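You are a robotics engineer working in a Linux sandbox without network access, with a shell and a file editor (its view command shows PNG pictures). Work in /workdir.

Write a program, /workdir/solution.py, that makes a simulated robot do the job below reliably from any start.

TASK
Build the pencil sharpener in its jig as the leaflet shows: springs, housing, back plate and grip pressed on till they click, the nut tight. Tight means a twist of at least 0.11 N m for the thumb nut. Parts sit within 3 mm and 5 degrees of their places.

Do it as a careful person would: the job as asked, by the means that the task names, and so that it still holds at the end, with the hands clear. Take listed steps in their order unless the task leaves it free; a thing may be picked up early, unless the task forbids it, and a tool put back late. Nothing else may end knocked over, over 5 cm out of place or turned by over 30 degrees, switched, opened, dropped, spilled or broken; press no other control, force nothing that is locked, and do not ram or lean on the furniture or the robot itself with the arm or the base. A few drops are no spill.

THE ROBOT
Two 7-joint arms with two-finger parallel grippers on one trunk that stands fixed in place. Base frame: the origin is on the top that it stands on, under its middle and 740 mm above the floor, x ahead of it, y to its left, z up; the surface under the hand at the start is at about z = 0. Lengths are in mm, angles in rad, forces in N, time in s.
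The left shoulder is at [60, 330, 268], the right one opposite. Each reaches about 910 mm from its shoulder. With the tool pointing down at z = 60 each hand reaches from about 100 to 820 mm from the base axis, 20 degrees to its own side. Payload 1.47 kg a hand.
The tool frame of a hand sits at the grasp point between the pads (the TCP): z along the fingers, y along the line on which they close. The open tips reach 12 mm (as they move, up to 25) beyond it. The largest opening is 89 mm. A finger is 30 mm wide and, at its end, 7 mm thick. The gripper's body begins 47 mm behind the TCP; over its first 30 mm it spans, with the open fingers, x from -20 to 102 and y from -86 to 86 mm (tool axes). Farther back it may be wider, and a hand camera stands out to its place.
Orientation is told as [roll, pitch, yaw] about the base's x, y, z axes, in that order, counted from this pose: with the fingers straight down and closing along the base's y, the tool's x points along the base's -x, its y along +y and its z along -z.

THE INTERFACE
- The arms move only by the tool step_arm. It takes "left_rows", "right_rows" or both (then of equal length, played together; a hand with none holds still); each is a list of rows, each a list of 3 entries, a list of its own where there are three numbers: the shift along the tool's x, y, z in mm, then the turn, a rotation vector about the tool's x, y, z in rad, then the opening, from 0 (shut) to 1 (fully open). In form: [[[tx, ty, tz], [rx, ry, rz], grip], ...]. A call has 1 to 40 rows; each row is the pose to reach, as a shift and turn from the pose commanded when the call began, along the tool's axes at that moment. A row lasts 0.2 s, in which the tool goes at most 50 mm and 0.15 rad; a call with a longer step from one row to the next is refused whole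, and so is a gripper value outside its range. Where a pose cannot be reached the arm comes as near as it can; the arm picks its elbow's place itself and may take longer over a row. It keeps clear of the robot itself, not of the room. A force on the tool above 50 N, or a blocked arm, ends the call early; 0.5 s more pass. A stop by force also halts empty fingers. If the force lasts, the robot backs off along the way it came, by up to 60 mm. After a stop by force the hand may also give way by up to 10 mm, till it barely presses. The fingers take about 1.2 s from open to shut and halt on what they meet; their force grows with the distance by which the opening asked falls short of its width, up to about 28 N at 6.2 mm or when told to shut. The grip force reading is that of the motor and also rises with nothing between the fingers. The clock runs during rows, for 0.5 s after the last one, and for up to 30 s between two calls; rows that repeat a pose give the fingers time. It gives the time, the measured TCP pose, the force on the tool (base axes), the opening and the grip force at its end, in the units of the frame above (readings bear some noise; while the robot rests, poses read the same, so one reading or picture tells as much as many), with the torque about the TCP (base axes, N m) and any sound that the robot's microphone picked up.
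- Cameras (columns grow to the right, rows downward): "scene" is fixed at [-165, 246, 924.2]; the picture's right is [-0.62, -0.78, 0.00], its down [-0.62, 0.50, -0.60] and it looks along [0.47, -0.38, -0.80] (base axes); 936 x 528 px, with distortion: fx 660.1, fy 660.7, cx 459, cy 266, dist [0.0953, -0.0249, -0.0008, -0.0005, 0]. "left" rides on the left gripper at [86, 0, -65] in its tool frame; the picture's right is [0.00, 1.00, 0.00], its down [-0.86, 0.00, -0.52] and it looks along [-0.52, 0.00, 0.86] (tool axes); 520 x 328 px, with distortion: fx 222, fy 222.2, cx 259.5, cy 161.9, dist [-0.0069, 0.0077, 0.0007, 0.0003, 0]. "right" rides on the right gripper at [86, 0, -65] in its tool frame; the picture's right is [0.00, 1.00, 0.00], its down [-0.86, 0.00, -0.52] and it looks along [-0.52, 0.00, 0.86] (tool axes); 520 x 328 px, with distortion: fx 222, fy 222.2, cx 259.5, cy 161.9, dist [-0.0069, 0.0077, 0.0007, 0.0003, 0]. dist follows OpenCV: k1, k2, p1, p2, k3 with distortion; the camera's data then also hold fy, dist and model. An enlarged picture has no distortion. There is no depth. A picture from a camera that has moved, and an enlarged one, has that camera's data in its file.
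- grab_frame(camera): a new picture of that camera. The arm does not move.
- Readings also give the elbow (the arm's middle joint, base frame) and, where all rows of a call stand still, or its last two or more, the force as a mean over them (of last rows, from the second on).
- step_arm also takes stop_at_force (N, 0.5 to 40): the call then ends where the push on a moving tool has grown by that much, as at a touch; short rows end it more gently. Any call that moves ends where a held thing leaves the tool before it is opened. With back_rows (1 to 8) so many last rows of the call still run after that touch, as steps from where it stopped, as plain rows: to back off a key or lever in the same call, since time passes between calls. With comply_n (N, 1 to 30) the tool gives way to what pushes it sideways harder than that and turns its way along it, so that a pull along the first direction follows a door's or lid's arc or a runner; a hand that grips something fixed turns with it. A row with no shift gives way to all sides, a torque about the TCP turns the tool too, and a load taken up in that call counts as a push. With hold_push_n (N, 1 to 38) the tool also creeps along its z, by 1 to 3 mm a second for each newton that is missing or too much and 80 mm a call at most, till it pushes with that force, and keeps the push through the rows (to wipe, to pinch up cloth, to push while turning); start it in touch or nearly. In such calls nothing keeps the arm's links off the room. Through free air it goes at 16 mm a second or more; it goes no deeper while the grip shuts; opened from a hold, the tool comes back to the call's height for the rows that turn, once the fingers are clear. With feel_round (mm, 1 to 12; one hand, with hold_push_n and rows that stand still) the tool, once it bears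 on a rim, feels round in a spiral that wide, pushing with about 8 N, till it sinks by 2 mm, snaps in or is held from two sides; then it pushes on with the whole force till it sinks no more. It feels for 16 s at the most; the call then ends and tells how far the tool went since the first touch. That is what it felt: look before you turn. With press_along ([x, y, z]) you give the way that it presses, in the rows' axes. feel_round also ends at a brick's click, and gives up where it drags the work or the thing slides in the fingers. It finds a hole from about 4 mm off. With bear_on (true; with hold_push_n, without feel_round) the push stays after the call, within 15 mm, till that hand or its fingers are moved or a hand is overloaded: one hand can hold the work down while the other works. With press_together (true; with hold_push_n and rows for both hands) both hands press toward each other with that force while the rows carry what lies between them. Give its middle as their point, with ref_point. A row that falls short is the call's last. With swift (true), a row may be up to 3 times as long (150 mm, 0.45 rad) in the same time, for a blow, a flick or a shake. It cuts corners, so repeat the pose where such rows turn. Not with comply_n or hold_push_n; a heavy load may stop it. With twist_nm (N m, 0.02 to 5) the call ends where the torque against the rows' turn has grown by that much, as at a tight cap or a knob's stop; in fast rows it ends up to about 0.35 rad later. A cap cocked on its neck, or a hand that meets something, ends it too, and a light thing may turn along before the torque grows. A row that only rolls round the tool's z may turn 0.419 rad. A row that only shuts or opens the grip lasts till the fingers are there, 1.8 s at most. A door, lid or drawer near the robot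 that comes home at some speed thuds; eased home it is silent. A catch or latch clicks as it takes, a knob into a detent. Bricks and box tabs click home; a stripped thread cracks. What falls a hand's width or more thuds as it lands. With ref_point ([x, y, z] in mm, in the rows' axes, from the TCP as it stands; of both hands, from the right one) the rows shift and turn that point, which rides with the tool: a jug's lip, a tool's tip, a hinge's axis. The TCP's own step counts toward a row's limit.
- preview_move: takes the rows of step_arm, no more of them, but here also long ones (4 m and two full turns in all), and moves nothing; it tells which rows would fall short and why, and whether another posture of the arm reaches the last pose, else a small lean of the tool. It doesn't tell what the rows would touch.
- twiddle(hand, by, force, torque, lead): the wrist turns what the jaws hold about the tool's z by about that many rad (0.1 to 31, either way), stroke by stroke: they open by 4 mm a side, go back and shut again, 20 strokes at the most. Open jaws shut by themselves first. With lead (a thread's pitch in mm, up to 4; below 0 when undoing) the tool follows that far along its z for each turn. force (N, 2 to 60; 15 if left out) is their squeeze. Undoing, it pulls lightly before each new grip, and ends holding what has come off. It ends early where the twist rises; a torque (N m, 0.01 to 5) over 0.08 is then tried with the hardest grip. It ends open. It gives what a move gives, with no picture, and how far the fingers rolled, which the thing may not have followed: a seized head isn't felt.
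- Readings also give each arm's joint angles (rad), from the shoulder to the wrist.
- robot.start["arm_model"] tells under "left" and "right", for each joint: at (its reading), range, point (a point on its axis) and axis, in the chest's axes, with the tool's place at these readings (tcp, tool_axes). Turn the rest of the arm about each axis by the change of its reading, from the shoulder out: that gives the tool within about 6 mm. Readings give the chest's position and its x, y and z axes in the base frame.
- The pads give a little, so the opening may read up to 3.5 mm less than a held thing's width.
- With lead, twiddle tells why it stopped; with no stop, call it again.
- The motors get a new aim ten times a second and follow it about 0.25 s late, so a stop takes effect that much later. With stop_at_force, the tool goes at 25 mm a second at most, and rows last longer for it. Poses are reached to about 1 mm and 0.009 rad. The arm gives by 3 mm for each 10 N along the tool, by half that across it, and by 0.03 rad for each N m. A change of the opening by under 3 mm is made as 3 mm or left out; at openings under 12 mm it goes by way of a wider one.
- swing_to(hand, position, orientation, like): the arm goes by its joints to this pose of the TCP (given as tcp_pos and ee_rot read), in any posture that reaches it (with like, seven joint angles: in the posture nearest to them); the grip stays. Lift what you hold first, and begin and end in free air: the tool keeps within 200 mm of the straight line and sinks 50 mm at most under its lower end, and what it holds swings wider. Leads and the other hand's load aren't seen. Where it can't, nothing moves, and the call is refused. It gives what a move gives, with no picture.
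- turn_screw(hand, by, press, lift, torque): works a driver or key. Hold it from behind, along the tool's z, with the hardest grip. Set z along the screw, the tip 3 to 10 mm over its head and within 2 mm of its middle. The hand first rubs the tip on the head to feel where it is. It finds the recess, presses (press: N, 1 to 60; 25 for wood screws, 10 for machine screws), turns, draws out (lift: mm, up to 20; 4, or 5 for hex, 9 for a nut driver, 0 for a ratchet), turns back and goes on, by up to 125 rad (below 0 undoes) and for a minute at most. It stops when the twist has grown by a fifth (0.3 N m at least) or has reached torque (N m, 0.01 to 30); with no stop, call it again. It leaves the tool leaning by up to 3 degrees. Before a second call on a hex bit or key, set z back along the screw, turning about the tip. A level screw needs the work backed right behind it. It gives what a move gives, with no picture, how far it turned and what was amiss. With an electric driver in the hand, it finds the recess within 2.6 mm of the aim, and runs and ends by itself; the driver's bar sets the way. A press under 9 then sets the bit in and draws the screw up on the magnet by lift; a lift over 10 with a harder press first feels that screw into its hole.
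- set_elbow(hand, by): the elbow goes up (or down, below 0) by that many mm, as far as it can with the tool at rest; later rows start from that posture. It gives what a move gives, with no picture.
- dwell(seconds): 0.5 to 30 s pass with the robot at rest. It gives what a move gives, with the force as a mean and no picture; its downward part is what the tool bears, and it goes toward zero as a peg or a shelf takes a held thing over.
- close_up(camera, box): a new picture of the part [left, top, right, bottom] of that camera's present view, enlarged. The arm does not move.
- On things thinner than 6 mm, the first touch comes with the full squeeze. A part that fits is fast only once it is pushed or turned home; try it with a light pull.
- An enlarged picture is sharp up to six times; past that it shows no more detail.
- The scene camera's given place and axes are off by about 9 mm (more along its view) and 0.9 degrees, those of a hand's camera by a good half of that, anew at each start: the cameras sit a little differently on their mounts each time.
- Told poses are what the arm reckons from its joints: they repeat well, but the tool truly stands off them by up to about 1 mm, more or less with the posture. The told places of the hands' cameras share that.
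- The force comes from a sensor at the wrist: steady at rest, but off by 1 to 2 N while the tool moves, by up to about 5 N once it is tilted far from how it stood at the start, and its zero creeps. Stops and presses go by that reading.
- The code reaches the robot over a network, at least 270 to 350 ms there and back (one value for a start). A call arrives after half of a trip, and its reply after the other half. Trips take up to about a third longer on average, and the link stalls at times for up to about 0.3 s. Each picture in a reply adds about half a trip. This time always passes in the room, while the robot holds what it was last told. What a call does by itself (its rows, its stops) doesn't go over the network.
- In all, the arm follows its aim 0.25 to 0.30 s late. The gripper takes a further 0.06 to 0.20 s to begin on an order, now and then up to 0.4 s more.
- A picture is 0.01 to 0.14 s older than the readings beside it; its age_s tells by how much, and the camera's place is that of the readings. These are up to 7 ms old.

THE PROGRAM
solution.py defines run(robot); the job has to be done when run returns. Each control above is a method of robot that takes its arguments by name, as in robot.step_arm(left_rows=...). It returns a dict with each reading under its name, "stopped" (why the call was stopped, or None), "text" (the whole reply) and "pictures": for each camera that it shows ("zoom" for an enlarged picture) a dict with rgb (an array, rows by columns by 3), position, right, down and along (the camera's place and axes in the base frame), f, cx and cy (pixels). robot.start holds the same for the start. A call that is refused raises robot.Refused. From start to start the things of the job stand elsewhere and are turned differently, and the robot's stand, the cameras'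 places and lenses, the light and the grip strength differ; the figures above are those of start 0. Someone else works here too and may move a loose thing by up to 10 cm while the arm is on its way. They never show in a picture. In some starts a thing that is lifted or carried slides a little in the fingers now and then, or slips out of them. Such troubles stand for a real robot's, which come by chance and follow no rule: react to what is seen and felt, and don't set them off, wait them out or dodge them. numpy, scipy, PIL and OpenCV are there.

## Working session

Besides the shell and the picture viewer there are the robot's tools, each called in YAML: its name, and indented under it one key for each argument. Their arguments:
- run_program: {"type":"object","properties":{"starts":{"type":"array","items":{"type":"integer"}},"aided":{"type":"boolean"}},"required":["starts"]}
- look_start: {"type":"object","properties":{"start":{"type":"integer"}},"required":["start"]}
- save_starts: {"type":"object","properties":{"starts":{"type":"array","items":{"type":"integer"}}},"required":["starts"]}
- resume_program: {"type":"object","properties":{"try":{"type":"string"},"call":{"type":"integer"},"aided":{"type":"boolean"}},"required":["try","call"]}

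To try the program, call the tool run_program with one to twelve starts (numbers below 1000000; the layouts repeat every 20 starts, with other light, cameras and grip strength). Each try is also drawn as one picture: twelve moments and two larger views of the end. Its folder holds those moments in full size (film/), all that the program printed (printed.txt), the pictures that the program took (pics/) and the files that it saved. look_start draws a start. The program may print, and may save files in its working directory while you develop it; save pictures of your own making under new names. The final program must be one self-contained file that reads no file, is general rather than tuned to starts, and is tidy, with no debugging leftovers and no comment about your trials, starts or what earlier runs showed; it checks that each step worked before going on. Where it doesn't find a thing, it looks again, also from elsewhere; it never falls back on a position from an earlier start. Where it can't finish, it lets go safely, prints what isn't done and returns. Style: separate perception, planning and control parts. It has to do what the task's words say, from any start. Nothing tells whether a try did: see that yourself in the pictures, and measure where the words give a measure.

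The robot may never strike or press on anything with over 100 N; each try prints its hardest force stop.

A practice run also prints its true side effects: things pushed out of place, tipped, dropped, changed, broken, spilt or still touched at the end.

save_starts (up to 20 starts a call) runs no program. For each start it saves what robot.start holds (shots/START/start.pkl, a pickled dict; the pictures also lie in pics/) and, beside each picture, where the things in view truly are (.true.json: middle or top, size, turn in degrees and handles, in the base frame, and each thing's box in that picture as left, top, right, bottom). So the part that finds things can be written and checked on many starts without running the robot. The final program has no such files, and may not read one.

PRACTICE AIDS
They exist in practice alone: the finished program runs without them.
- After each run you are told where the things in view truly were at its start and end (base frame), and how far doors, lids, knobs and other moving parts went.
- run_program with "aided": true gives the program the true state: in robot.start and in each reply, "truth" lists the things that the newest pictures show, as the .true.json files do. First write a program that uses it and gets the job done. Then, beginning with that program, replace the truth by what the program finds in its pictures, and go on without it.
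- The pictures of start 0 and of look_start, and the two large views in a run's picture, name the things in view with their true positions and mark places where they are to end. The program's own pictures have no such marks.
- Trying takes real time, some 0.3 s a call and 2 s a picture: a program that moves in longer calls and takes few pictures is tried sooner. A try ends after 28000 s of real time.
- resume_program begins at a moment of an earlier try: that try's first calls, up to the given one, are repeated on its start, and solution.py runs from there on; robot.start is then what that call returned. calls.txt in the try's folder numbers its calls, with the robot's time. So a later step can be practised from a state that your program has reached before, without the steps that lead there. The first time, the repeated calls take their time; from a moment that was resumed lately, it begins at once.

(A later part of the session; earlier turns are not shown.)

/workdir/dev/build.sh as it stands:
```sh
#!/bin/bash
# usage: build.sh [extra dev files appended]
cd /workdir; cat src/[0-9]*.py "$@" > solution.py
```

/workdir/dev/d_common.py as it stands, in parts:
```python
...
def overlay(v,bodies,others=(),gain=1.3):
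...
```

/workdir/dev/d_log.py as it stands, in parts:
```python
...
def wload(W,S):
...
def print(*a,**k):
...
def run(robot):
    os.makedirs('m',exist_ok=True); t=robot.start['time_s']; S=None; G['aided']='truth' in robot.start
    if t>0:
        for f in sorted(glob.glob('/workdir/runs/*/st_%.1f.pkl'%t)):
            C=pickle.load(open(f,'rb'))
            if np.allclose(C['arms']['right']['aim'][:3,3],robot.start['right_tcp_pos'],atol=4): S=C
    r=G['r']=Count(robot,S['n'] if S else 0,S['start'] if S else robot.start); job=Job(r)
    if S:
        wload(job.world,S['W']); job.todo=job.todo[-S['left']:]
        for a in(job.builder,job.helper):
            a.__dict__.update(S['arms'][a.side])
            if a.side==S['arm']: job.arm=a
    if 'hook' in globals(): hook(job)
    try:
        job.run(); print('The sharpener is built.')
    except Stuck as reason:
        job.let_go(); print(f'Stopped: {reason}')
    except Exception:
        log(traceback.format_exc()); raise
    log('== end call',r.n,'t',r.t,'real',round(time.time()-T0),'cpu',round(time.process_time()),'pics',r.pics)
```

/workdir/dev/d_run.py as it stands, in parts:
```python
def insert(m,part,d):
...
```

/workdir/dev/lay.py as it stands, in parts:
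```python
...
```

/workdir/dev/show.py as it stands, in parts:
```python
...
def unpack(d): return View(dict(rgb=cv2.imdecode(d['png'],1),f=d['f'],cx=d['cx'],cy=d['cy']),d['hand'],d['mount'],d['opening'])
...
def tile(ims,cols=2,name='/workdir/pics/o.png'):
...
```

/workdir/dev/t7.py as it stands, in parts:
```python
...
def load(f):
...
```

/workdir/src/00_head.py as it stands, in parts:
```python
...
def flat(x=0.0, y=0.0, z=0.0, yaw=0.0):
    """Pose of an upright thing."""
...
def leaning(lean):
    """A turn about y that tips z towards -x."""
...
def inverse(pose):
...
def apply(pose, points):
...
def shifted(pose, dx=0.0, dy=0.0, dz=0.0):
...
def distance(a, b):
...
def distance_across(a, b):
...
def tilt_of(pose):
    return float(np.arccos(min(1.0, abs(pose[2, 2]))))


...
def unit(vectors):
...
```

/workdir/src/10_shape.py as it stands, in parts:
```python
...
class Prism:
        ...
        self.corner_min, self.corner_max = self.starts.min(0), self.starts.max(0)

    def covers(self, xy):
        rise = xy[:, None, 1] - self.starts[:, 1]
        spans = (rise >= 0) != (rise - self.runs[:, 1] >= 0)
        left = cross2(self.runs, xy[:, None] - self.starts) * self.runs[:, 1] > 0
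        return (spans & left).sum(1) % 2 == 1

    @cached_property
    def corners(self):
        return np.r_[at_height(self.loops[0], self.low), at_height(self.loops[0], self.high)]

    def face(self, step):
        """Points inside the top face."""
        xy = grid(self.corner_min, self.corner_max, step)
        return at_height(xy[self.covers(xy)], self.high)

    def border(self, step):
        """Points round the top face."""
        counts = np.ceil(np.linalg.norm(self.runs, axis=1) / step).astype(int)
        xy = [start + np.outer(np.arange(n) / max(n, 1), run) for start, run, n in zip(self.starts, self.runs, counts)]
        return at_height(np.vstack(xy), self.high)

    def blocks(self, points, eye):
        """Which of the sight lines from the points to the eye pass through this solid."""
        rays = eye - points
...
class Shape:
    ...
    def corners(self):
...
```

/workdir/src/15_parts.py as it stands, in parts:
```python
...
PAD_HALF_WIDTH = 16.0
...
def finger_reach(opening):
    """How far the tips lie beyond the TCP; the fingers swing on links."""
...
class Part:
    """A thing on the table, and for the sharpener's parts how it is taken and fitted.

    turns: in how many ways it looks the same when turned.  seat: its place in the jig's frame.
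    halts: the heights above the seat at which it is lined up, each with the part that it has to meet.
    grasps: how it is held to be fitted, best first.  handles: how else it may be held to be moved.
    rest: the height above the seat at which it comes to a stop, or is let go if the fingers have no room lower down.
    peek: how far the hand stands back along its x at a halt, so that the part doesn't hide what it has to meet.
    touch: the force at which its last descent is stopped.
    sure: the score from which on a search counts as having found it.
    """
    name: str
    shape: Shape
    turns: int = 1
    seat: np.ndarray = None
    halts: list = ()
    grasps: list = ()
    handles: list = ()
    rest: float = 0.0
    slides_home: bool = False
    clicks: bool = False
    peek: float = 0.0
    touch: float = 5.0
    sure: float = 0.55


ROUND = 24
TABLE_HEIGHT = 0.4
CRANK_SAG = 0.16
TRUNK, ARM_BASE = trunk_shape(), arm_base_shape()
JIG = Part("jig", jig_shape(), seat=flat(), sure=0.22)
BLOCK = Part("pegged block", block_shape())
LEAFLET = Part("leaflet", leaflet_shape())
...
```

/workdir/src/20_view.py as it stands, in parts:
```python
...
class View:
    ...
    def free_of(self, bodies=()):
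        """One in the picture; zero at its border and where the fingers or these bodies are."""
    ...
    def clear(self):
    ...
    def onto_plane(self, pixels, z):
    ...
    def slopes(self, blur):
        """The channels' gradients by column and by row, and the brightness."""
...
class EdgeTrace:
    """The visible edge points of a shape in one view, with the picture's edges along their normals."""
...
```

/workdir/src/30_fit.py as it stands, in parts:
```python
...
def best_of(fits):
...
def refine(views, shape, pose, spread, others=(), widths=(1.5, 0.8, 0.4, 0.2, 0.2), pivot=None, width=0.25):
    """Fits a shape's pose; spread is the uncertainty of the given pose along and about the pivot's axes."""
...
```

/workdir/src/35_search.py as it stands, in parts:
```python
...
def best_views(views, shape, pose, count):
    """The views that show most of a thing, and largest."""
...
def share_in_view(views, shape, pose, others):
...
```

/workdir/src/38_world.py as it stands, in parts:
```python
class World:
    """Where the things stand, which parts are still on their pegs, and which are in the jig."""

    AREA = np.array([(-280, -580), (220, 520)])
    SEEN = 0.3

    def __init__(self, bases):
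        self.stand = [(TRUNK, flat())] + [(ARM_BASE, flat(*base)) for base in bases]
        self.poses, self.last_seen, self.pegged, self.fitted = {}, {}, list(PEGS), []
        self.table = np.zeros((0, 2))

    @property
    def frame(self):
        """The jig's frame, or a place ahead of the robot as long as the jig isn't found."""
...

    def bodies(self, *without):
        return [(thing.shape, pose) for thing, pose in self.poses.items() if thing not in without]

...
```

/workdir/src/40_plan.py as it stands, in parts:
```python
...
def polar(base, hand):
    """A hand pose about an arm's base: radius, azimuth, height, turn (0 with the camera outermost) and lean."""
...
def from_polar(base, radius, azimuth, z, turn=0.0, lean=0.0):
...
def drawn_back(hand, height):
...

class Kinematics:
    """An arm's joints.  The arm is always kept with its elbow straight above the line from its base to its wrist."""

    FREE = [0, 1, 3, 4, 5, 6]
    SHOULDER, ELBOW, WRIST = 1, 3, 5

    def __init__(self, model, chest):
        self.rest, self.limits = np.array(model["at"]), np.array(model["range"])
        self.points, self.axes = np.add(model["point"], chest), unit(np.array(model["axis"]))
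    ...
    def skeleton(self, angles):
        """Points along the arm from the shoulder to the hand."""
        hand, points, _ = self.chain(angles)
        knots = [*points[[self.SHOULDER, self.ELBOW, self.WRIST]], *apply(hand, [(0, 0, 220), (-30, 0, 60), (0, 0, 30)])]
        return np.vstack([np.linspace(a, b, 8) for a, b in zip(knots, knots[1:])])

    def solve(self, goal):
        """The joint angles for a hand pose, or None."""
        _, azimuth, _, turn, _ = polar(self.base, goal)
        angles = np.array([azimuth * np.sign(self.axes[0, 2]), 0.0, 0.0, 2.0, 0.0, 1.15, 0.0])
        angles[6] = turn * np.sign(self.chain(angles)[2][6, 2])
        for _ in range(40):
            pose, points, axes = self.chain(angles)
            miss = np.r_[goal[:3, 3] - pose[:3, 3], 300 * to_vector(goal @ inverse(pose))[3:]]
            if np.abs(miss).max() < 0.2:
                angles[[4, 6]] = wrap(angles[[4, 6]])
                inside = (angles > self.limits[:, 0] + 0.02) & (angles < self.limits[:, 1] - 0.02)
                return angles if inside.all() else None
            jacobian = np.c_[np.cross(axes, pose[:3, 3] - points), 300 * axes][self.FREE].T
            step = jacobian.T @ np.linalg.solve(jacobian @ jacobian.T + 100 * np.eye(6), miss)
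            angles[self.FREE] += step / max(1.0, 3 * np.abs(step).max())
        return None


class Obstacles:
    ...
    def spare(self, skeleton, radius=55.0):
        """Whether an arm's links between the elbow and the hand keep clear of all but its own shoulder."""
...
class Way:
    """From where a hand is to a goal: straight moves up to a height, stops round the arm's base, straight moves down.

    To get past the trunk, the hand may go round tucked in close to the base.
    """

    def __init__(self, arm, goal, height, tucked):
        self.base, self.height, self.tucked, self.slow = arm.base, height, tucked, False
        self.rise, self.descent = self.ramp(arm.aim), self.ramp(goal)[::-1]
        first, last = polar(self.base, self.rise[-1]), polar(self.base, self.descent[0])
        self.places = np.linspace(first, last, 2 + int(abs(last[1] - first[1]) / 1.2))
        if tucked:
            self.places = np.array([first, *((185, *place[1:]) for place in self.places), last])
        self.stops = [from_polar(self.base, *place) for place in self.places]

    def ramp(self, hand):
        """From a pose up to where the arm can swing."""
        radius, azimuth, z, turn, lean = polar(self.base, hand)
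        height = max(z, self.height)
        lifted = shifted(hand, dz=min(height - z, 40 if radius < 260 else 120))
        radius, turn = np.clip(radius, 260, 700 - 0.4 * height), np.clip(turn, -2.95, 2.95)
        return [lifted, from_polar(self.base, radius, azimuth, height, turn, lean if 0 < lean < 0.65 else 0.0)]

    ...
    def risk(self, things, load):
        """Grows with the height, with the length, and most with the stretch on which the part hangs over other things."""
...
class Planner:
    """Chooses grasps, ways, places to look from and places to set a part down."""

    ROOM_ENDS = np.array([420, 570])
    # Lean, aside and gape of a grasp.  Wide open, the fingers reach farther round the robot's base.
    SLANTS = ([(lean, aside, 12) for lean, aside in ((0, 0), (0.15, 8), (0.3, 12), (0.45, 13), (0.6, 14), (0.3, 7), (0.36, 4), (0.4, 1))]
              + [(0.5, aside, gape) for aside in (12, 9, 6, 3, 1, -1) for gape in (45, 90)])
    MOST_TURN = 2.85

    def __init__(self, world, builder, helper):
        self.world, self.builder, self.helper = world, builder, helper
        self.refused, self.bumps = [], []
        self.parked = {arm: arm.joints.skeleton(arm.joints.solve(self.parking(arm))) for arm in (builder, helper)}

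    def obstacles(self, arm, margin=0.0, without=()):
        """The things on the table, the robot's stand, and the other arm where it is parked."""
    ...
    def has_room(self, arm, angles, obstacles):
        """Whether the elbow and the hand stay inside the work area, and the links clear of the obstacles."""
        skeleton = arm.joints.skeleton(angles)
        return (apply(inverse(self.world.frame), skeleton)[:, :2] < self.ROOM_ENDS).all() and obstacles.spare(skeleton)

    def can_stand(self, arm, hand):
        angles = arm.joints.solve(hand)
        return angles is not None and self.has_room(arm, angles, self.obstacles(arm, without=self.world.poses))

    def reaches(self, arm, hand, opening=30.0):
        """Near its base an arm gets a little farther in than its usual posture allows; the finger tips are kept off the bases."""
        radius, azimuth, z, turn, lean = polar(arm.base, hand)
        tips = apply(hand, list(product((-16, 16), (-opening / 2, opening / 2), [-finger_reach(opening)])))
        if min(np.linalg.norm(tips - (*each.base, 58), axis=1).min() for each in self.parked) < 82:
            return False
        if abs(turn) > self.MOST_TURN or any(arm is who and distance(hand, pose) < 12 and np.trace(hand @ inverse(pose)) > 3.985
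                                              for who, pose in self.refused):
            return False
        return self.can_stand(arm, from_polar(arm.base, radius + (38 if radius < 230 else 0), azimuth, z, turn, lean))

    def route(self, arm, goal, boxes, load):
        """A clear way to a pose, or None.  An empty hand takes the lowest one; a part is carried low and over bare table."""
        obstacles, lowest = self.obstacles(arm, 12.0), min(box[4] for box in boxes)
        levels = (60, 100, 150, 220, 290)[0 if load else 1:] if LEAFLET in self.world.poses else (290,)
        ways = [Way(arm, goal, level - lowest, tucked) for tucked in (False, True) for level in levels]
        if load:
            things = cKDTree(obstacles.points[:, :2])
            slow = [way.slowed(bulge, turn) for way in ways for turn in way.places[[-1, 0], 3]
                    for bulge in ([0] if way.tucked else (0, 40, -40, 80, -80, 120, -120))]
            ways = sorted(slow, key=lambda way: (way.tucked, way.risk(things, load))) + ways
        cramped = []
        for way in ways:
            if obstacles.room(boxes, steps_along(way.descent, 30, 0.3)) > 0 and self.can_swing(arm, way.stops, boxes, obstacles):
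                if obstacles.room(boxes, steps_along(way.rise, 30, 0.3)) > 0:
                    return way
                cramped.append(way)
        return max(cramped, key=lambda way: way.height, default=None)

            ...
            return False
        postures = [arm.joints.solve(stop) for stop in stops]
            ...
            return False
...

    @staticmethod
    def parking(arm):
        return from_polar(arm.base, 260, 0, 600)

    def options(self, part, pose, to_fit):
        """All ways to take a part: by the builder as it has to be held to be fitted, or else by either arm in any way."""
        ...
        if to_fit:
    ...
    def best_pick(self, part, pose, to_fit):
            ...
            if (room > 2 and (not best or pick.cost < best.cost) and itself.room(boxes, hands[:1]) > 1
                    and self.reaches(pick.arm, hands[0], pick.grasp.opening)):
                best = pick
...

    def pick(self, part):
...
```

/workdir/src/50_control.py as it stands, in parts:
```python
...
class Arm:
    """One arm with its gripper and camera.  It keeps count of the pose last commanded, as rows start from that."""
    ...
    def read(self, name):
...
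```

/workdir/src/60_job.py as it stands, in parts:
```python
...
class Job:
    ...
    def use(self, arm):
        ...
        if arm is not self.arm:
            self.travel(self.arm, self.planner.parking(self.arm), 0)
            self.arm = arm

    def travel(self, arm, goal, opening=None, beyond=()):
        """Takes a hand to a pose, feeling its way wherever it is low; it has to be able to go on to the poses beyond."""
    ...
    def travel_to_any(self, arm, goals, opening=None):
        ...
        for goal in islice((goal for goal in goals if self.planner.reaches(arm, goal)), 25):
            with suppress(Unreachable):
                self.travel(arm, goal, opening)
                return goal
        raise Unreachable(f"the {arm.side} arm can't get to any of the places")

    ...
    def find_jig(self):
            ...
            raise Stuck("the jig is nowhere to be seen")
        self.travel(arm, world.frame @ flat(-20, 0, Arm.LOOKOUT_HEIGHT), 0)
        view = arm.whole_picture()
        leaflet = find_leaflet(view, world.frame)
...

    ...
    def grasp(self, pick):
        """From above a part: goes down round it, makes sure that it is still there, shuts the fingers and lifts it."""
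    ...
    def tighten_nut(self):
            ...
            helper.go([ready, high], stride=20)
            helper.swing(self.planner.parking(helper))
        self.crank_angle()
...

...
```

```bash
cd /workdir; python - <<'E'
import sys; sys.path.insert(0,'dev'); from rep import rep
rep('40_plan.py','''    def solve(self, goal):
        """The joint angles for a hand pose, or None."""''','''    def solve(self, goal, overbend=0.0):
        """The joint angles for a hand pose, or None; the elbow may be taken to bend that much beyond its limit."""''',
'''                inside = (angles > self.limits[:, 0] + 0.02) & (angles < self.limits[:, 1] - 0.02)
                return angles if inside.all() else None''','''                highest = self.limits[:, 1] + overbend * np.eye(7)[self.ELBOW]
                return angles if ((angles > self.limits[:, 0] + 0.02) & (angles < highest - 0.02)).all() else None''',
'(0, 0, 220), (-30, 0, 60), (0, 0, 30)','(0, 0, 220), (-60, 0, 80), (0, 0, 30)',
'''    def can_stand(self, arm, hand):
        angles = arm.joints.solve(hand)''','''    def can_stand(self, arm, hand, overbend=0.0):
        angles = arm.joints.solve(hand, overbend)''',
'''        radius, azimuth, z, turn, lean = polar(arm.base, hand)
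        tips = apply(hand, list(product((-16, 16), (-opening / 2, opening / 2), [-finger_reach(opening)])))
        if min(np.linalg.norm(tips - (*each.base, 58), axis=1).min() for each in self.parked) < 82:
            return False
        if abs(turn) > self.MOST_TURN or any(arm is who and distance(hand, pose) < 12 and np.trace(hand @ inverse(pose)) > 3.985
                                              for who, pose in self.refused):
            return False
        return self.can_stand(arm, from_polar(arm.base, radius + (38 if radius < 230 else 0), azimuth, z, turn, lean))
''','''        if any(np.linalg.norm(finger_tips(hand, opening) - (*each.base, 58), axis=1).min() < 82 for each in self.parked):
            return False
        if any(arm is who and distance(hand, pose) < 12 and np.trace(hand @ inverse(pose)) > 3.985 for who, pose in self.refused):
            return False
        return abs(polar(arm.base, hand)[3]) < self.MOST_TURN and self.can_stand(arm, hand, 0.135)

    def can_shut(self, hand, width):
        """Whether the finger tips, which come forward as they shut, stay outside the squares round the arms' feet."""
        return all(np.abs(finger_tips(hand, width)[:, :2] - each.base).max(1).min() > 51 for each in self.parked)
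''',
'''                    and self.reaches(pick.arm, hands[0], pick.grasp.opening)):''','''                    and self.can_shut(hands[0], pick.grasp.width) and self.reaches(pick.arm, hands[0], pick.grasp.opening)):''',
'''class Kinematics:''','''def finger_tips(hand, opening):
    across = [side * (opening / 2 + thickness) for side in (-1, 1) for thickness in (0, 7)]
    return apply(hand, list(product((-PAD_HALF_WIDTH, PAD_HALF_WIDTH), across, [-finger_reach(opening)])))


class Kinematics:''',
'ROOM_ENDS = np.array([420, 570])','ROOM_ENDS = np.array([350, 570])',
'for aside in (12, 9, 6, 3, 1, -1) for gape','for aside in (12, 10.5, 9, 8, 7, 6, 4.5, 3, 1, -1) for gape',
'''        lifted = shifted(hand, dz=min(height - z, 40 if radius < 260 else 120))
        radius, turn = np.clip(radius, 260, 700 - 0.4 * height), np.clip(turn, -2.95, 2.95)''','''        lifted = drawn_back(hand, min(height - z, 40 if radius < 260 else 120))
        radius, turn = np.clip(polar(self.base, lifted)[0], 260, 700 - 0.4 * height), np.clip(turn, -2.95, 2.95)''',
'''    To get past the trunk, the hand may go round tucked in close to the base.''','''    To get past the trunk, the hand may go round tucked in, at a given radius from the base.''',
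'((185, *place[1:])','((tucked, *place[1:])',
'for tucked in (False, True) for level in levels]','for tucked in (0, 185, 235) for level in levels]',
'key=lambda way: (way.tucked, way.risk(things, load))','key=lambda way: (way.tucked > 0, way.risk(things, load))')
rep('60_job.py','''            with suppress(Unreachable):
                self.travel(arm, goal, opening)
                return goal
''','''            self.planner.refused.append((arm, goal))
            with suppress(Unreachable):
                self.travel(arm, goal, opening)
                return self.planner.refused.pop()[1]
''')
E
dev/build.sh; (time python dev/fake.py 3 7 ) > /tmp/f1.txt 2>&1 & (cd /workdir; time python dev/fake.py 9 12 5 18 ) > /tmp/f2.txt 2>&1; wait; cat /tmp/f1.txt /tmp/f2.txt
```

```text
Setback in 'fit the housing': the right arm has no clear way.
Setback in 'fit the housing': the right arm has no clear way.
Setback in 'fit the housing': the right arm has no clear way.
Setback in 'fit the housing': the right arm has no clear way.
Setback in 'fit the housing': the right arm has no clear way.
Setback in 'fit the housing': the right arm has no clear way.
Setback in 'fit the housing': the right arm has no clear way.
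Setback in 'fit the crank': the right arm has no clear way.
Setback in 'fit the crank': the right arm has no clear way.
Setback in 'fit the crank': the right arm has no clear way.
Setback in 'fit the crank': the right arm has no clear way.
Setback in 'fit the crank': the right arm has no clear way.
Setback in 'fit the crank': the right arm has no clear way.
Setback in 'fit the crank': the right arm has no clear way.
3 calls 405 t 874 cpu 29 | cal6 | front plate:FETCH r r737 t2.0 l0.15/8 w8 c1.6 | bush:FETCH r r600 t-2.1 l0.15/8 w16 c1.0 | ring gear:FETCH r r493 t-1.7 l0/0 w56 c0.4 | STUCK can't fit the housing | STUCK can't fit the crank
7 calls 431 t 944 cpu 38 | cal6 | chuck:FETCH r r373 t-0.5 l0/0 w5 c0.8 | front plate:FETCH r r551 t-0.1 l0/0 w8 c0.7 | ring gear:FETCH r r103 t0.1 l0.3/12 w42 c0.9 | thumb nut:FETCH r r82 t0.0 l0.5/6 w24 c4.9 | grip:FETCH r r99 t0.0 l0.3/7 w17 c1.5

real	1m6.972s
user	1m1.811s
sys	0m0.158s
9 calls 458 t 988 cpu 23 | cal6 | bush:FETCH r r93 t0.0 l0.36/4 w16 c2.6 | chuck:FETCH r r315 t-1.2 l0/0 w5 c1.3 | front plate:FETCH r r477 t0.2 l0/0 w8 c0.7 | ring gear:FETCH r r130 t-0.1 l0.3/12 w42 c0.9 | collar:FETCH r r134 t0.0 l0.3/12 w18 c0.9
12 calls 465 t 1014 cpu 21 | cal6 | collar:FETCH r r93 t0.0 l0.36/4 w18 c2.6 | chuck:FETCH r r224 t-0.6 l0/0 w5 c0.9 | bush:FETCH r r132 t0.0 l0.3/12 w16 c0.9 | ring gear:FETCH r r110 t0.0 l0.3/12 w42 c0.9 | thumb nut:FETCH r r102 t0.0 l0.45/13 w24 c1.4
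5 calls 412 t 913 cpu 21 | cal6 | chuck:fit r r324 t-1.0 l0.0/0.0 w46 c0.9 | drawer:fit r r414 t-1.9 l0.0/0.0 w46 c2.1 | ring gear:FETCH r r122 t0.6 l0.3/12 w42 c1.1 | collar:FETCH r r166 t0.0 l0.15/8 w18 c0.4 | crank:FETCH r r162 t-0.6 l0.15/8 w18 c0.6 | thumb nut:FETCH r r95 t0.0 l0.5/12 w24 c2.1
18 calls 443 t 972 cpu 19 | cal6 | chuck:FETCH r r230 t-0.3 l0/0 w5 c0.8 | front plate:fit r r449 t-1.2 l0.0/0.0 w58 c1.7 | bush:FETCH r r106 t0.0 l0.3/12 w16 c0.9 | drawer:fit r r329 t-1.1 l0.0/0.0 w46 c1.2 | ring gear:FETCH r r117 t0.4 l0.3/12 w56 c1.0 | collar:FETCH r r93 t0.0 l0.5/12 w18 c2.1

real	1m24.727s
user	1m18.142s
sys	0m0.697s
```

```bash
cd /workdir; python - <<'E'
import sys; sys.path.insert(0,'dev'); from rep import rep
rep('40_plan.py','''        self.refused, self.bumps = [], []
        self.parked = {arm: arm.joints.skeleton(arm.joints.solve(self.parking(arm))) for arm in (builder, helper)}
''','''        self.refused, self.bumps, self.parking, self.parked = [], [], {}, {}
        for arm in (builder, helper):
            self.choose_parking(arm)

    def choose_parking(self, arm):
        """Finds a pose high up and inside the work area for an arm to wait in."""
        for azimuth in (0, 0.4, -0.4, 0.8, -0.8):
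            self.parking[arm] = from_polar(arm.base, 260, azimuth, 600)
            self.parked[arm] = arm.joints.skeleton(arm.joints.solve(self.parking[arm]))
            if self.world.holds(self.parked[arm]):
                return
''',
'''        return (apply(inverse(self.world.frame), skeleton)[:, :2] < self.ROOM_ENDS).all() and obstacles.spare(skeleton)''','''        return self.world.holds(skeleton) and obstacles.spare(skeleton)''',
'''    ROOM_ENDS = np.array([350, 570])
''','',
'''    @staticmethod
    def parking(arm):
        return from_polar(arm.base, 260, 0, 600)

''','')
rep('38_world.py','''    SEEN = 0.3
''','''    ROOM_ENDS = (350, 570)
    SEEN = 0.3
''','''    def bodies(self, *without):''','''    def holds(self, points):
        """Whether these points of an arm keep well off the walls beyond the table."""
        return bool((apply(inverse(self.frame), points)[:, :2] < self.ROOM_ENDS).all())

    def bodies(self, *without):''')
rep('60_job.py','self.planner.parking(self.arm)','self.planner.parking[self.arm]','self.planner.parking(helper)','self.planner.parking[helper]',
'''        self.travel(arm, world.frame @ flat(-20, 0, Arm.LOOKOUT_HEIGHT), 0)
''','''        self.planner.choose_parking(arm)
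        self.travel(arm, world.frame @ flat(-20, 0, Arm.LOOKOUT_HEIGHT), 0)
''')
rep('dev/d_log.py',"        wload(job.world,S['W']);","        wload(job.world,S['W']); job.planner.choose_parking(job.builder);")
E
dev/build.sh; (time python dev/fake.py 3 ) > /tmp/f1.txt 2>&1 & (cd /workdir; time python dev/fake.py 0 ) > /tmp/f2.txt 2>&1; wait; cat /tmp/f1.txt /tmp/f2.txt; for s in 7 14 9 8; do echo == $s; grep -E '!!|SLID|False|REFUSED|preview' runs/042_start$s/log.txt | cut -c1-220; done
```

```text
3 calls 466 t 1013 cpu 15 | cal6 | front plate:FETCH r r737 t2.0 l0.15/8 w8 c1.6 | bush:FETCH r r600 t-2.1 l0.15/8 w16 c1.0 | ring gear:FETCH r r493 t-1.7 l0/0 w56 c0.4 | cal6 | housing:FETCH l r467 t-1.2 l0/0 w58 c3.3 | crank:FETCH l r280 t-2.2 l0.6/14 w5 c6.1

real	0m15.948s
user	0m15.530s
sys	0m0.126s
0 calls 382 t 840 cpu 9 | cal6 | collar:FETCH r r173 t0.3 l0.15/8 w18 c0.5 | thumb nut:FETCH r r163 t0.0 l0.15/8 w24 c0.4

real	0m9.252s
user	0m8.549s
sys	0m0.113s
== 7
   # 111 swing_to REFUSED it found no way there; nothing moved
   # 113 swing_to REFUSED it found no way there; nothing moved
   # 668 preview right hand would fall short: row 7 (row 7: the arm would meet the robot's body; short by 9.0 mm and 0.0 rad; no clear posture reaches the last pose from here; it does with the tool turned by [0.401, -0.2
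  200 locate grip 0.09 [-0.9 1.4 0.0|0.000 0.000 0.000] False truth[50.9  4.6  0.1] yaw -99.0 tilt 0
!! Setback in 'fit the grip': the grip isn't where it was. call 675
!! The sharpener is built. call 746
== 14
  017 locate chuck 0.04 [0.6 1.9 -0.0|0.000 -0.000 -0.065] False truth[-37.2 -87.4  -0.4] yaw -85.0 tilt 0
!! Setback in 'fit the chuck': the chuck isn't where it was. call 63
  139 locate_held back plate 0.81 (firm 0.46 loose 0.81) SLID [0.3 0.0 -5.0|0.002 0.052 -0.002]  truth[ 0.1  0.3 -1.2] yaw -90.0 tilt 3
  140 locate_held back plate 0.82 (firm 0.47 loose 0.82) SLID [0.3 -0.0 -5.1|0.002 0.052 -0.003]  truth[ 0.1  0.2 -1. ] yaw -90.0 tilt 3
!! Setback in 'fit the back plate': the back plate has slid in the fingers. call 425
  148 locate_held back plate 0.79 (firm 0.49 loose 0.79) SLID [1.6 0.0 -4.3|0.002 0.044 -0.002]  truth[ 0.7  0.7 -0.9] yaw -90.0 tilt 3
  149 locate_held back plate 0.83 (firm 0.40 loose 0.83) SLID [1.5 -0.0 -4.3|0.003 0.044 -0.003]  truth[ 0.6  0.7 -0.9] yaw -90.0 tilt 3
!! Setback in 'fit the back plate': the back plate has slid in the fingers. call 458
!! The sharpener is built. call 754
== 9
!! Setback in 'fit the bush': the part slipped out of the fingers. call 276
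  142 locate_held housing 0.89 (firm 0.58 loose 0.89) SLID [0.8 0.2 -4.1|-0.002 0.007 0.001]  truth[ 0.8  0.3 -0.2] yaw -90.0 tilt 0
  143 locate_held housing 0.86 (firm 0.62 loose 0.86) SLID [0.8 0.1 -4.1|-0.002 0.006 0.001]  truth[ 0.8  0.3 -0.3] yaw -90.0 tilt 0
!! Setback in 'fit the housing': the housing has slid in the fingers. call 492
!! The sharpener is built. call 833
== 8
!! The sharpener is built. call 688
```

```bash
cd /workdir; grep -H "left the tool" runs/*/log.txt runs/*/printed.txt 2>/dev/null | cut -c1-200; echo; for f in runs/03[2-9]_start*/log.txt runs/04*_start*/log.txt; do echo $f grasps $(grep -c "   grasp w" $f) slid $(grep SLID $f | awk '{print $3 $4}' | uniq | tr '\n' ' ') out $(grep -c "slipped out" $f); done; tail -3 runs/042_start9/calls.txt
```

```text
runs/032_start1/log.txt:   # 257 swing_to stopped (right hand): the held thing left the tool; the commanded pose is now the measured one 
runs/042_start9/log.txt:   # 276 step_arm stopped in row 9 (right hand): the held thing left the tool; the commanded pose is now the measured one  [239.1, -142.2, 126.6] t 450.9

runs/032_start1/log.txt grasps 8 slid out 1
runs/032_start12/log.txt grasps 14 slid out 0
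runs/032_start6/log.txt grasps 21 slid out 0
runs/035_start12/log.txt grasps 0 slid out 0
runs/036_start12/log.txt grasps 0 slid out 0
runs/037_start12/log.txt grasps 0 slid out 0
runs/038_start0/log.txt grasps 9 slid spring1 out 0
runs/038_start13/log.txt grasps 0 slid out 0
runs/038_start14/log.txt grasps 1 slid out 0
runs/039_start14/log.txt grasps 1 slid chuck0.20 out 0
runs/039_start5/log.txt grasps 19 slid out 0
runs/039_start9/log.txt grasps 6 slid out 0
runs/040_start0/log.txt grasps 0 slid out 0
runs/042_start12/log.txt grasps 0 slid out 0
runs/042_start14/log.txt grasps 20 slid backplate out 0
runs/042_start3/log.txt grasps 0 slid out 0
runs/042_start7/log.txt grasps 20 slid out 0
runs/042_start8/log.txt grasps 18 slid out 0
runs/042_start9/log.txt grasps 22 slid housing0.89 housing0.86 out 1
831 1435.5 s preview_move
832 1436.8 s step_arm
833 1438.1 s dwell
```

```bash
cd /workdir; cat > src/36_fallen.py <<'E'
class StrayEdges:
    """The edges in a view that no known body explains: for eight directions, how far each pixel is from the nearest one."""

    def __init__(self, view, known, ignored):
        gx, gy, light = view.slopes(1.0)
        doubled = (gx * gx - gy * gy).sum(2) + 2j * (gx * gy).sum(2)
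        edges = (np.abs(doubled) > (0.025 * light) ** 2) & (view.free_of(ignored) > 0)
        traces = [EdgeTrace(view, shape, pose, known, 0) for shape, pose in known]
        pixels = np.vstack([trace.pixels for trace in traces]).round().astype(int)
        normals = np.vstack([trace.normals for trace in traces]) @ (1, 1j)
        self.view, self.gaps = view, np.zeros((8, *edges.shape), np.float32)
        for gaps, turn in zip(self.gaps, np.exp(-0.25j * np.pi * np.arange(8))):
            explained = np.zeros(edges.shape, np.uint8)
            explained[tuple(pixels[np.abs(np.angle(normals ** 2 * turn)) < 1.4].T[::-1])] = 1
            stray = edges & (np.abs(np.angle(doubled * turn)) < 0.6) & (cv2.dilate(explained, np.ones((9, 9))) == 0)
            gaps[:] = cv2.distanceTransform(np.uint8(~stray), cv2.DIST_L2, 3)
        self.pixels = np.argwhere(self.gaps.min(0) == 0)[:, ::-1]

    def match(self, edges, poses, width):
        """For each pose: the weight of the edge points that fall near stray edges, and of those that are in view."""
        points, tangents, _, radius, weights = (column.astype(np.float32) for column in edges)
        local = (inverse(self.view.pose) @ poses).astype(np.float32)
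        places = points @ local[:, :3, :3].transpose(0, 2, 1) + local[:, None, :3, 3]
        normals = unit(np.cross(tangents @ local[:, :3, :3].transpose(0, 2, 1), places))
        places += radius[:, None] * normals
        scale = self.view.focal / np.maximum(places[..., 2], 1.0)
        column, row = (self.view.centre + scale[..., None] * places[..., :2]).clip(0, self.view.size - 1).round().astype(int).T
        direction = np.round(np.arctan2(normals[..., 1], normals[..., 0]) * 8 / np.pi).astype(int).T % 8
        return weights @ np.exp(-self.gaps[direction, row, column] / (width * scale.T)), weights @ self.view.clear[row, column]


def poses_from(shifts, turns):
    poses = np.tile(np.eye(4), (len(turns), 1, 1))
    poses[:, :3, :3], poses[:, :3, 3] = Rotation.from_rotvec(turns).as_matrix(), shifts
    return poses


def scatter(strays, shape, stances, levels, random, count):
    """Random poses in which a thing rests at one of these levels, aslant if above the table, and touches a stray edge."""
    level = random.choice(levels, count)
    slants = poses_from(0, random.normal(0, 1, (count, 3)) * np.c_[level > 3, level > 3, 0 * level] * 0.25)
    poses = slants @ poses_from(0, np.outer(random.uniform(-np.pi, np.pi, count), (0, 0, 1))) @ random.choice(stances, count)
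    poses[:, 2, 3] += level
    touching = np.einsum("nij,nj->ni", poses[:, :3, :3], random.choice(shape.edges[0], count)) + poses[:, :3, 3]
    poses[:, :3, 3] += strays.view.onto_plane(random.choice(strays.pixels, count), touching[:, 2:]) - touching
    return poses


def search_fallen(views, part, levels, known, ignored):
    """The best fit for a part that may lie in any way on the table, or on other things if these levels are above it.

    Many random poses climb towards the stray edges; the best of them are then fitted.
    """
    shape, random, free = part.shape, np.random.default_rng(0), float(max(levels) > 3)
    strays = [stray for stray in (StrayEdges(view, known, ignored) for view in views) if len(stray.pixels)]
    usable = np.flatnonzero((shape.edges[3] < 1) | ~shape.edges[2].any(1))
    edges = [column[usable[np.linspace(0, len(usable) - 1, 90).astype(int)]] for column in shape.edges]
    size, middle = np.ptp(shape.corners, axis=0).max(), flat(*shape.middle)

    def scores(poses, width):
        near, seen = np.sum([stray.match(edges, poses, width) for stray in strays], 0)
        return near / np.maximum(seen, (1 + free) * edges[4].sum())

    if not strays:
        return best_of([])
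    total, width = sum(len(stray.pixels) for stray in strays), 1 + size / 25
    seeds = [scatter(stray, shape, part.stances, levels, random, 1 + 8000 * len(stray.pixels) // total) for stray in strays * 6]
    poses = np.vstack(seeds)[np.argsort(-np.concatenate([scores(batch, width) for batch in seeds]))[:400]]
    for reach in np.geomspace(width, 0.6, 16):
        steps = random.normal(0, reach, (len(poses), 16, 6)) * (1, 1, free, *np.array([free, free, 1]) * 2 / size)
        steps[:, 0] = 0
        tries = poses_from(*np.hsplit(steps.reshape(-1, 6), 2)).reshape(-1, 16, 4, 4)
        centres = poses_from((poses @ middle)[:, :3, 3], np.zeros((len(poses), 3)))[:, None]
        tries = centres @ tries @ np.linalg.inv(centres) @ poses[:, None]
        rating = scores(tries.reshape(-1, 4, 4), reach).reshape(-1, 16)
        poses = tries[np.arange(len(poses)), rating.argmax(1)][np.argsort(-rating.max(1))]
    guesses = []
    for pose in poses:
        if len(guesses) < 12 and all(distance(pose, other) + distance(pose @ flat(z=size), other @ flat(z=size)) > size / 2 for other in guesses):
            guesses.append(pose)
    spread = np.array([2, 2, 0.3 + 2 * free, 0.02 + 0.1 * free, 0.02 + 0.1 * free, 0.1])
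    fits = [examine_fallen(views, shape, guess, spread, known) for guess in guesses]
    return best_of(fits)


def examine_fallen(views, shape, pose, spread, others):
    views = best_views(views, shape, pose, 3)
    fit = refine(views, shape, pose, spread, others, (1.5, 1.0, 0.8, 0.6), flat(*apply(pose, shape.middle)), 0.6)
    return replace(fit, score=fit.score * min(1.0, 1.6 * share_in_view(views, shape, fit.pose, others)))


E
python - <<'E'
import sys; sys.path.insert(0,'dev'); from rep import rep
rep('10_shape.py','''    @cached_property
    def bounds(self):''','''    @cached_property
    def middle(self):
        return (self.corners.min(0) + self.corners.max(0)) / 2

    def resting(self, tilt):
        """The pose in which it rests on the level z = 0, tipped over by that angle."""
        return shifted(leaning(tilt), dz=-apply(leaning(tilt), self.corners)[:, 2].min())

    @cached_property
    def bounds(self):''')
rep('15_parts.py','''    sure: float = 0.55

''','''    sure: float = 0.55

    @property
    def stances(self):
        """How it may come to rest when it falls: upright, and a round part also on its side or its head."""
        return [self.shape.resting(tilt) for tilt in ((0, np.pi / 2, np.pi) if self.turns == ROUND else (0,))]

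''')
rep('00_head.py','float(np.arccos(min(1.0, abs(pose[2, 2]))))','float(np.arccos(np.clip(pose[2, 2], -1, 1)))')
E
cat dev/off.py dev/d_common.py; dev/build.sh
cat > dev/t25.py <<'E'
import sys
exec(open('/workdir/dev/show.py').read().split("if __name__")[0])
np.set_printoptions(suppress=True,precision=2,linewidth=200)
ims=[]
for f in sorted(glob.glob('runs/038_start0/drop_*.pkl')):
    D=pickle.load(open(f,'rb')); part=BY[D['part']]
    if len(sys.argv)>1 and not any(a in part.name for a in sys.argv[1:]): continue
    W=World([(60,-330),(60,330)]); wload(W,D['S']); W.poses.pop(part,None); V=[unpack(d) for d in D['views']]
    V=[v for v in V if abs(v.focal-444)<5][1::2]; t0=time.time()
    near=D['near']; known=[b for b in W.bodies(LEAFLET) if distance(b[1],near)<400]
    tops=np.concatenate([apply(p,s.tops)[:,2] for s,p in known if distance_across(p,near)<150]+[[.4]]); levels=np.r_[tops,np.full(len(tops),.4)]
    fit=search_fallen(V,part,levels,known,W.stand+[(LEAFLET.shape,W.poses[LEAFLET])]); T=D['truth']
    print(part.name,len(V),'score %.2f'%fit.score,'tilt %.2f'%tilt_of(fit.pose),'err',apply(fit.pose,part.shape.middle)-T['centre'],'true tilt',T.get('tilt'),'t %.1f'%(time.time()-t0),flush=True)
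    ims.append(overlay(V[0],[(part.shape,fit.pose)],known))
tile(ims,3)
E
python dev/t25.py
```

```text
import glob,sys
for f in sorted(glob.glob('/workdir/src/[0-9]*.py')): exec(open(f).read())
exec(open('/workdir/dev/d_common.py').read())
sys.path.insert(0,'/workdir/dev'); from mont import mont
import pickle,time,os
np.set_printoptions(suppress=True,linewidth=170,precision=3)
def overlay(v,bodies,others=(),gain=1.3):
    im=np.clip(v.rgb[:,:,::-1]*gain,0,255).astype(np.uint8).copy()
    for i,(sh,po) in enumerate(bodies):
        tr=EdgeTrace(v,sh,po,list(others)+[b for j,b in enumerate(bodies) if j!=i],1.)
        q=tr.match(np.zeros(len(tr.index)),max(1.,.25*tr.scale))[2] if len(tr.index) else []
        for (x,y),k in zip(tr.pixels,q): cv2.circle(im,(int(x*8),int(y*8)),5,(0,255,0) if k>.3 else (0,0,255),-1,cv2.LINE_AA,3)
    return im
def pv(p):
    v=to_vector(p); return '[%.2f %.2f %.2f | %.3f %.3f %.3f]'%tuple(v)
def vdump(v): return dict(rgb=v.rgb,f=v.focal,cx=v.centre[0],cy=v.centre[1],hand=v.hand,opening=v.opening,mount=inverse(v.hand)@v.pose)
def vload(d): return View(d,d['hand'],d['mount'],d['opening'])
bush 3 score 0.81 tilt 1.53 err [-0.28 -0.18 -0.19] true tilt 90 t 5.6Traceback (most recent call last):
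  File "/workdir/dev/t25.py", line 13, in <module>
    print(part.name,len(V),'score %.2f'%fit.score,'tilt %.2f'%tilt_of(fit.pose),'err',apply(fit.pose,part.shape.middle)-T['centre'],'true tilt',T.get('tilt'),'t %.1f'%(time.time()-t0),flush=True)
                                                                                                                        ~^^^^^^^^^^
TypeError: 'NoneType' object is not subscriptable
```

```bash
cd /workdir; sed -i "s/; T=D\['truth'\]/; T=D['truth'] or dict(centre=0)/" dev/t25.py; python dev/t25.py
```

```text
bush 3 score 0.81 tilt 1.53 err [-0.28 -0.18 -0.19] true tilt 90 t 6.1
collar 0 score 0.00 tilt 0.00 err [0.   0.   3.88] true tilt None t 0.0Traceback (most recent call last):
  File "/workdir/dev/t25.py", line 14, in <module>
    ims.append(overlay(V[0],[(part.shape,fit.pose)],known))
                       ~^^^
IndexError: list index out of range
```

View /workdir/pics/o.png

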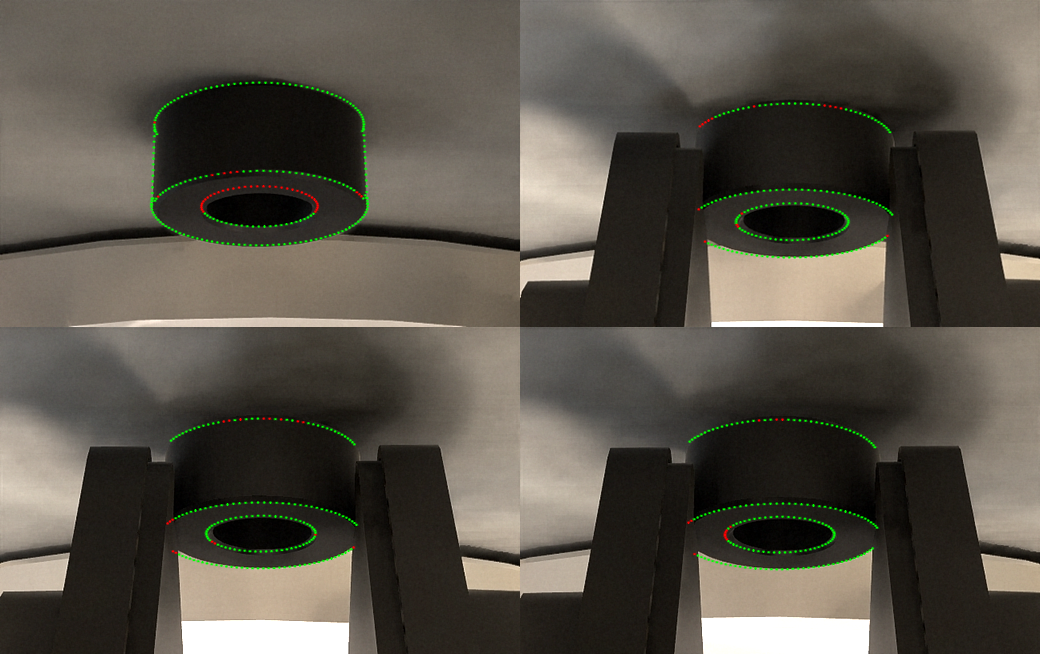

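```bash
cd /workdir; sed -i "s/    near=D\['near'\]/    if not V: continue\n    near=D['near']/" dev/t25.py; python dev/t25.py
```

```text
bush 3 score 0.81 tilt 1.53 err [-0.28 -0.18 -0.19] true tilt 90 t 6.3
drawer 3 score 0.53 tilt 0.01 err [1.06 0.22 0.07] true tilt 0 t 6.2
grip 3 score 0.58 tilt 1.50 err [ 0.1  -0.81 -0.52] true tilt 87 t 5.5
roller 3 score 0.60 tilt 0.01 err [-0.15 -0.12  0.22] true tilt 0 t 5.5
spindle 3 score 0.29 tilt 0.28 err [ 8.98 28.91 26.79] true tilt 95 t 5.9
spring 1 3 score 0.57 tilt 1.55 err [ 0.32 -0.02  0.16] true tilt 90 t 6.4
spring 2 3 score 0.74 tilt 0.03 err [ 0.21 -0.   -0.32] true tilt 0 t 5.7
thumb nut 3 score 0.80 tilt 0.04 err [ 0.22 -0.07  1.63] true tilt 0 t 5.6
```

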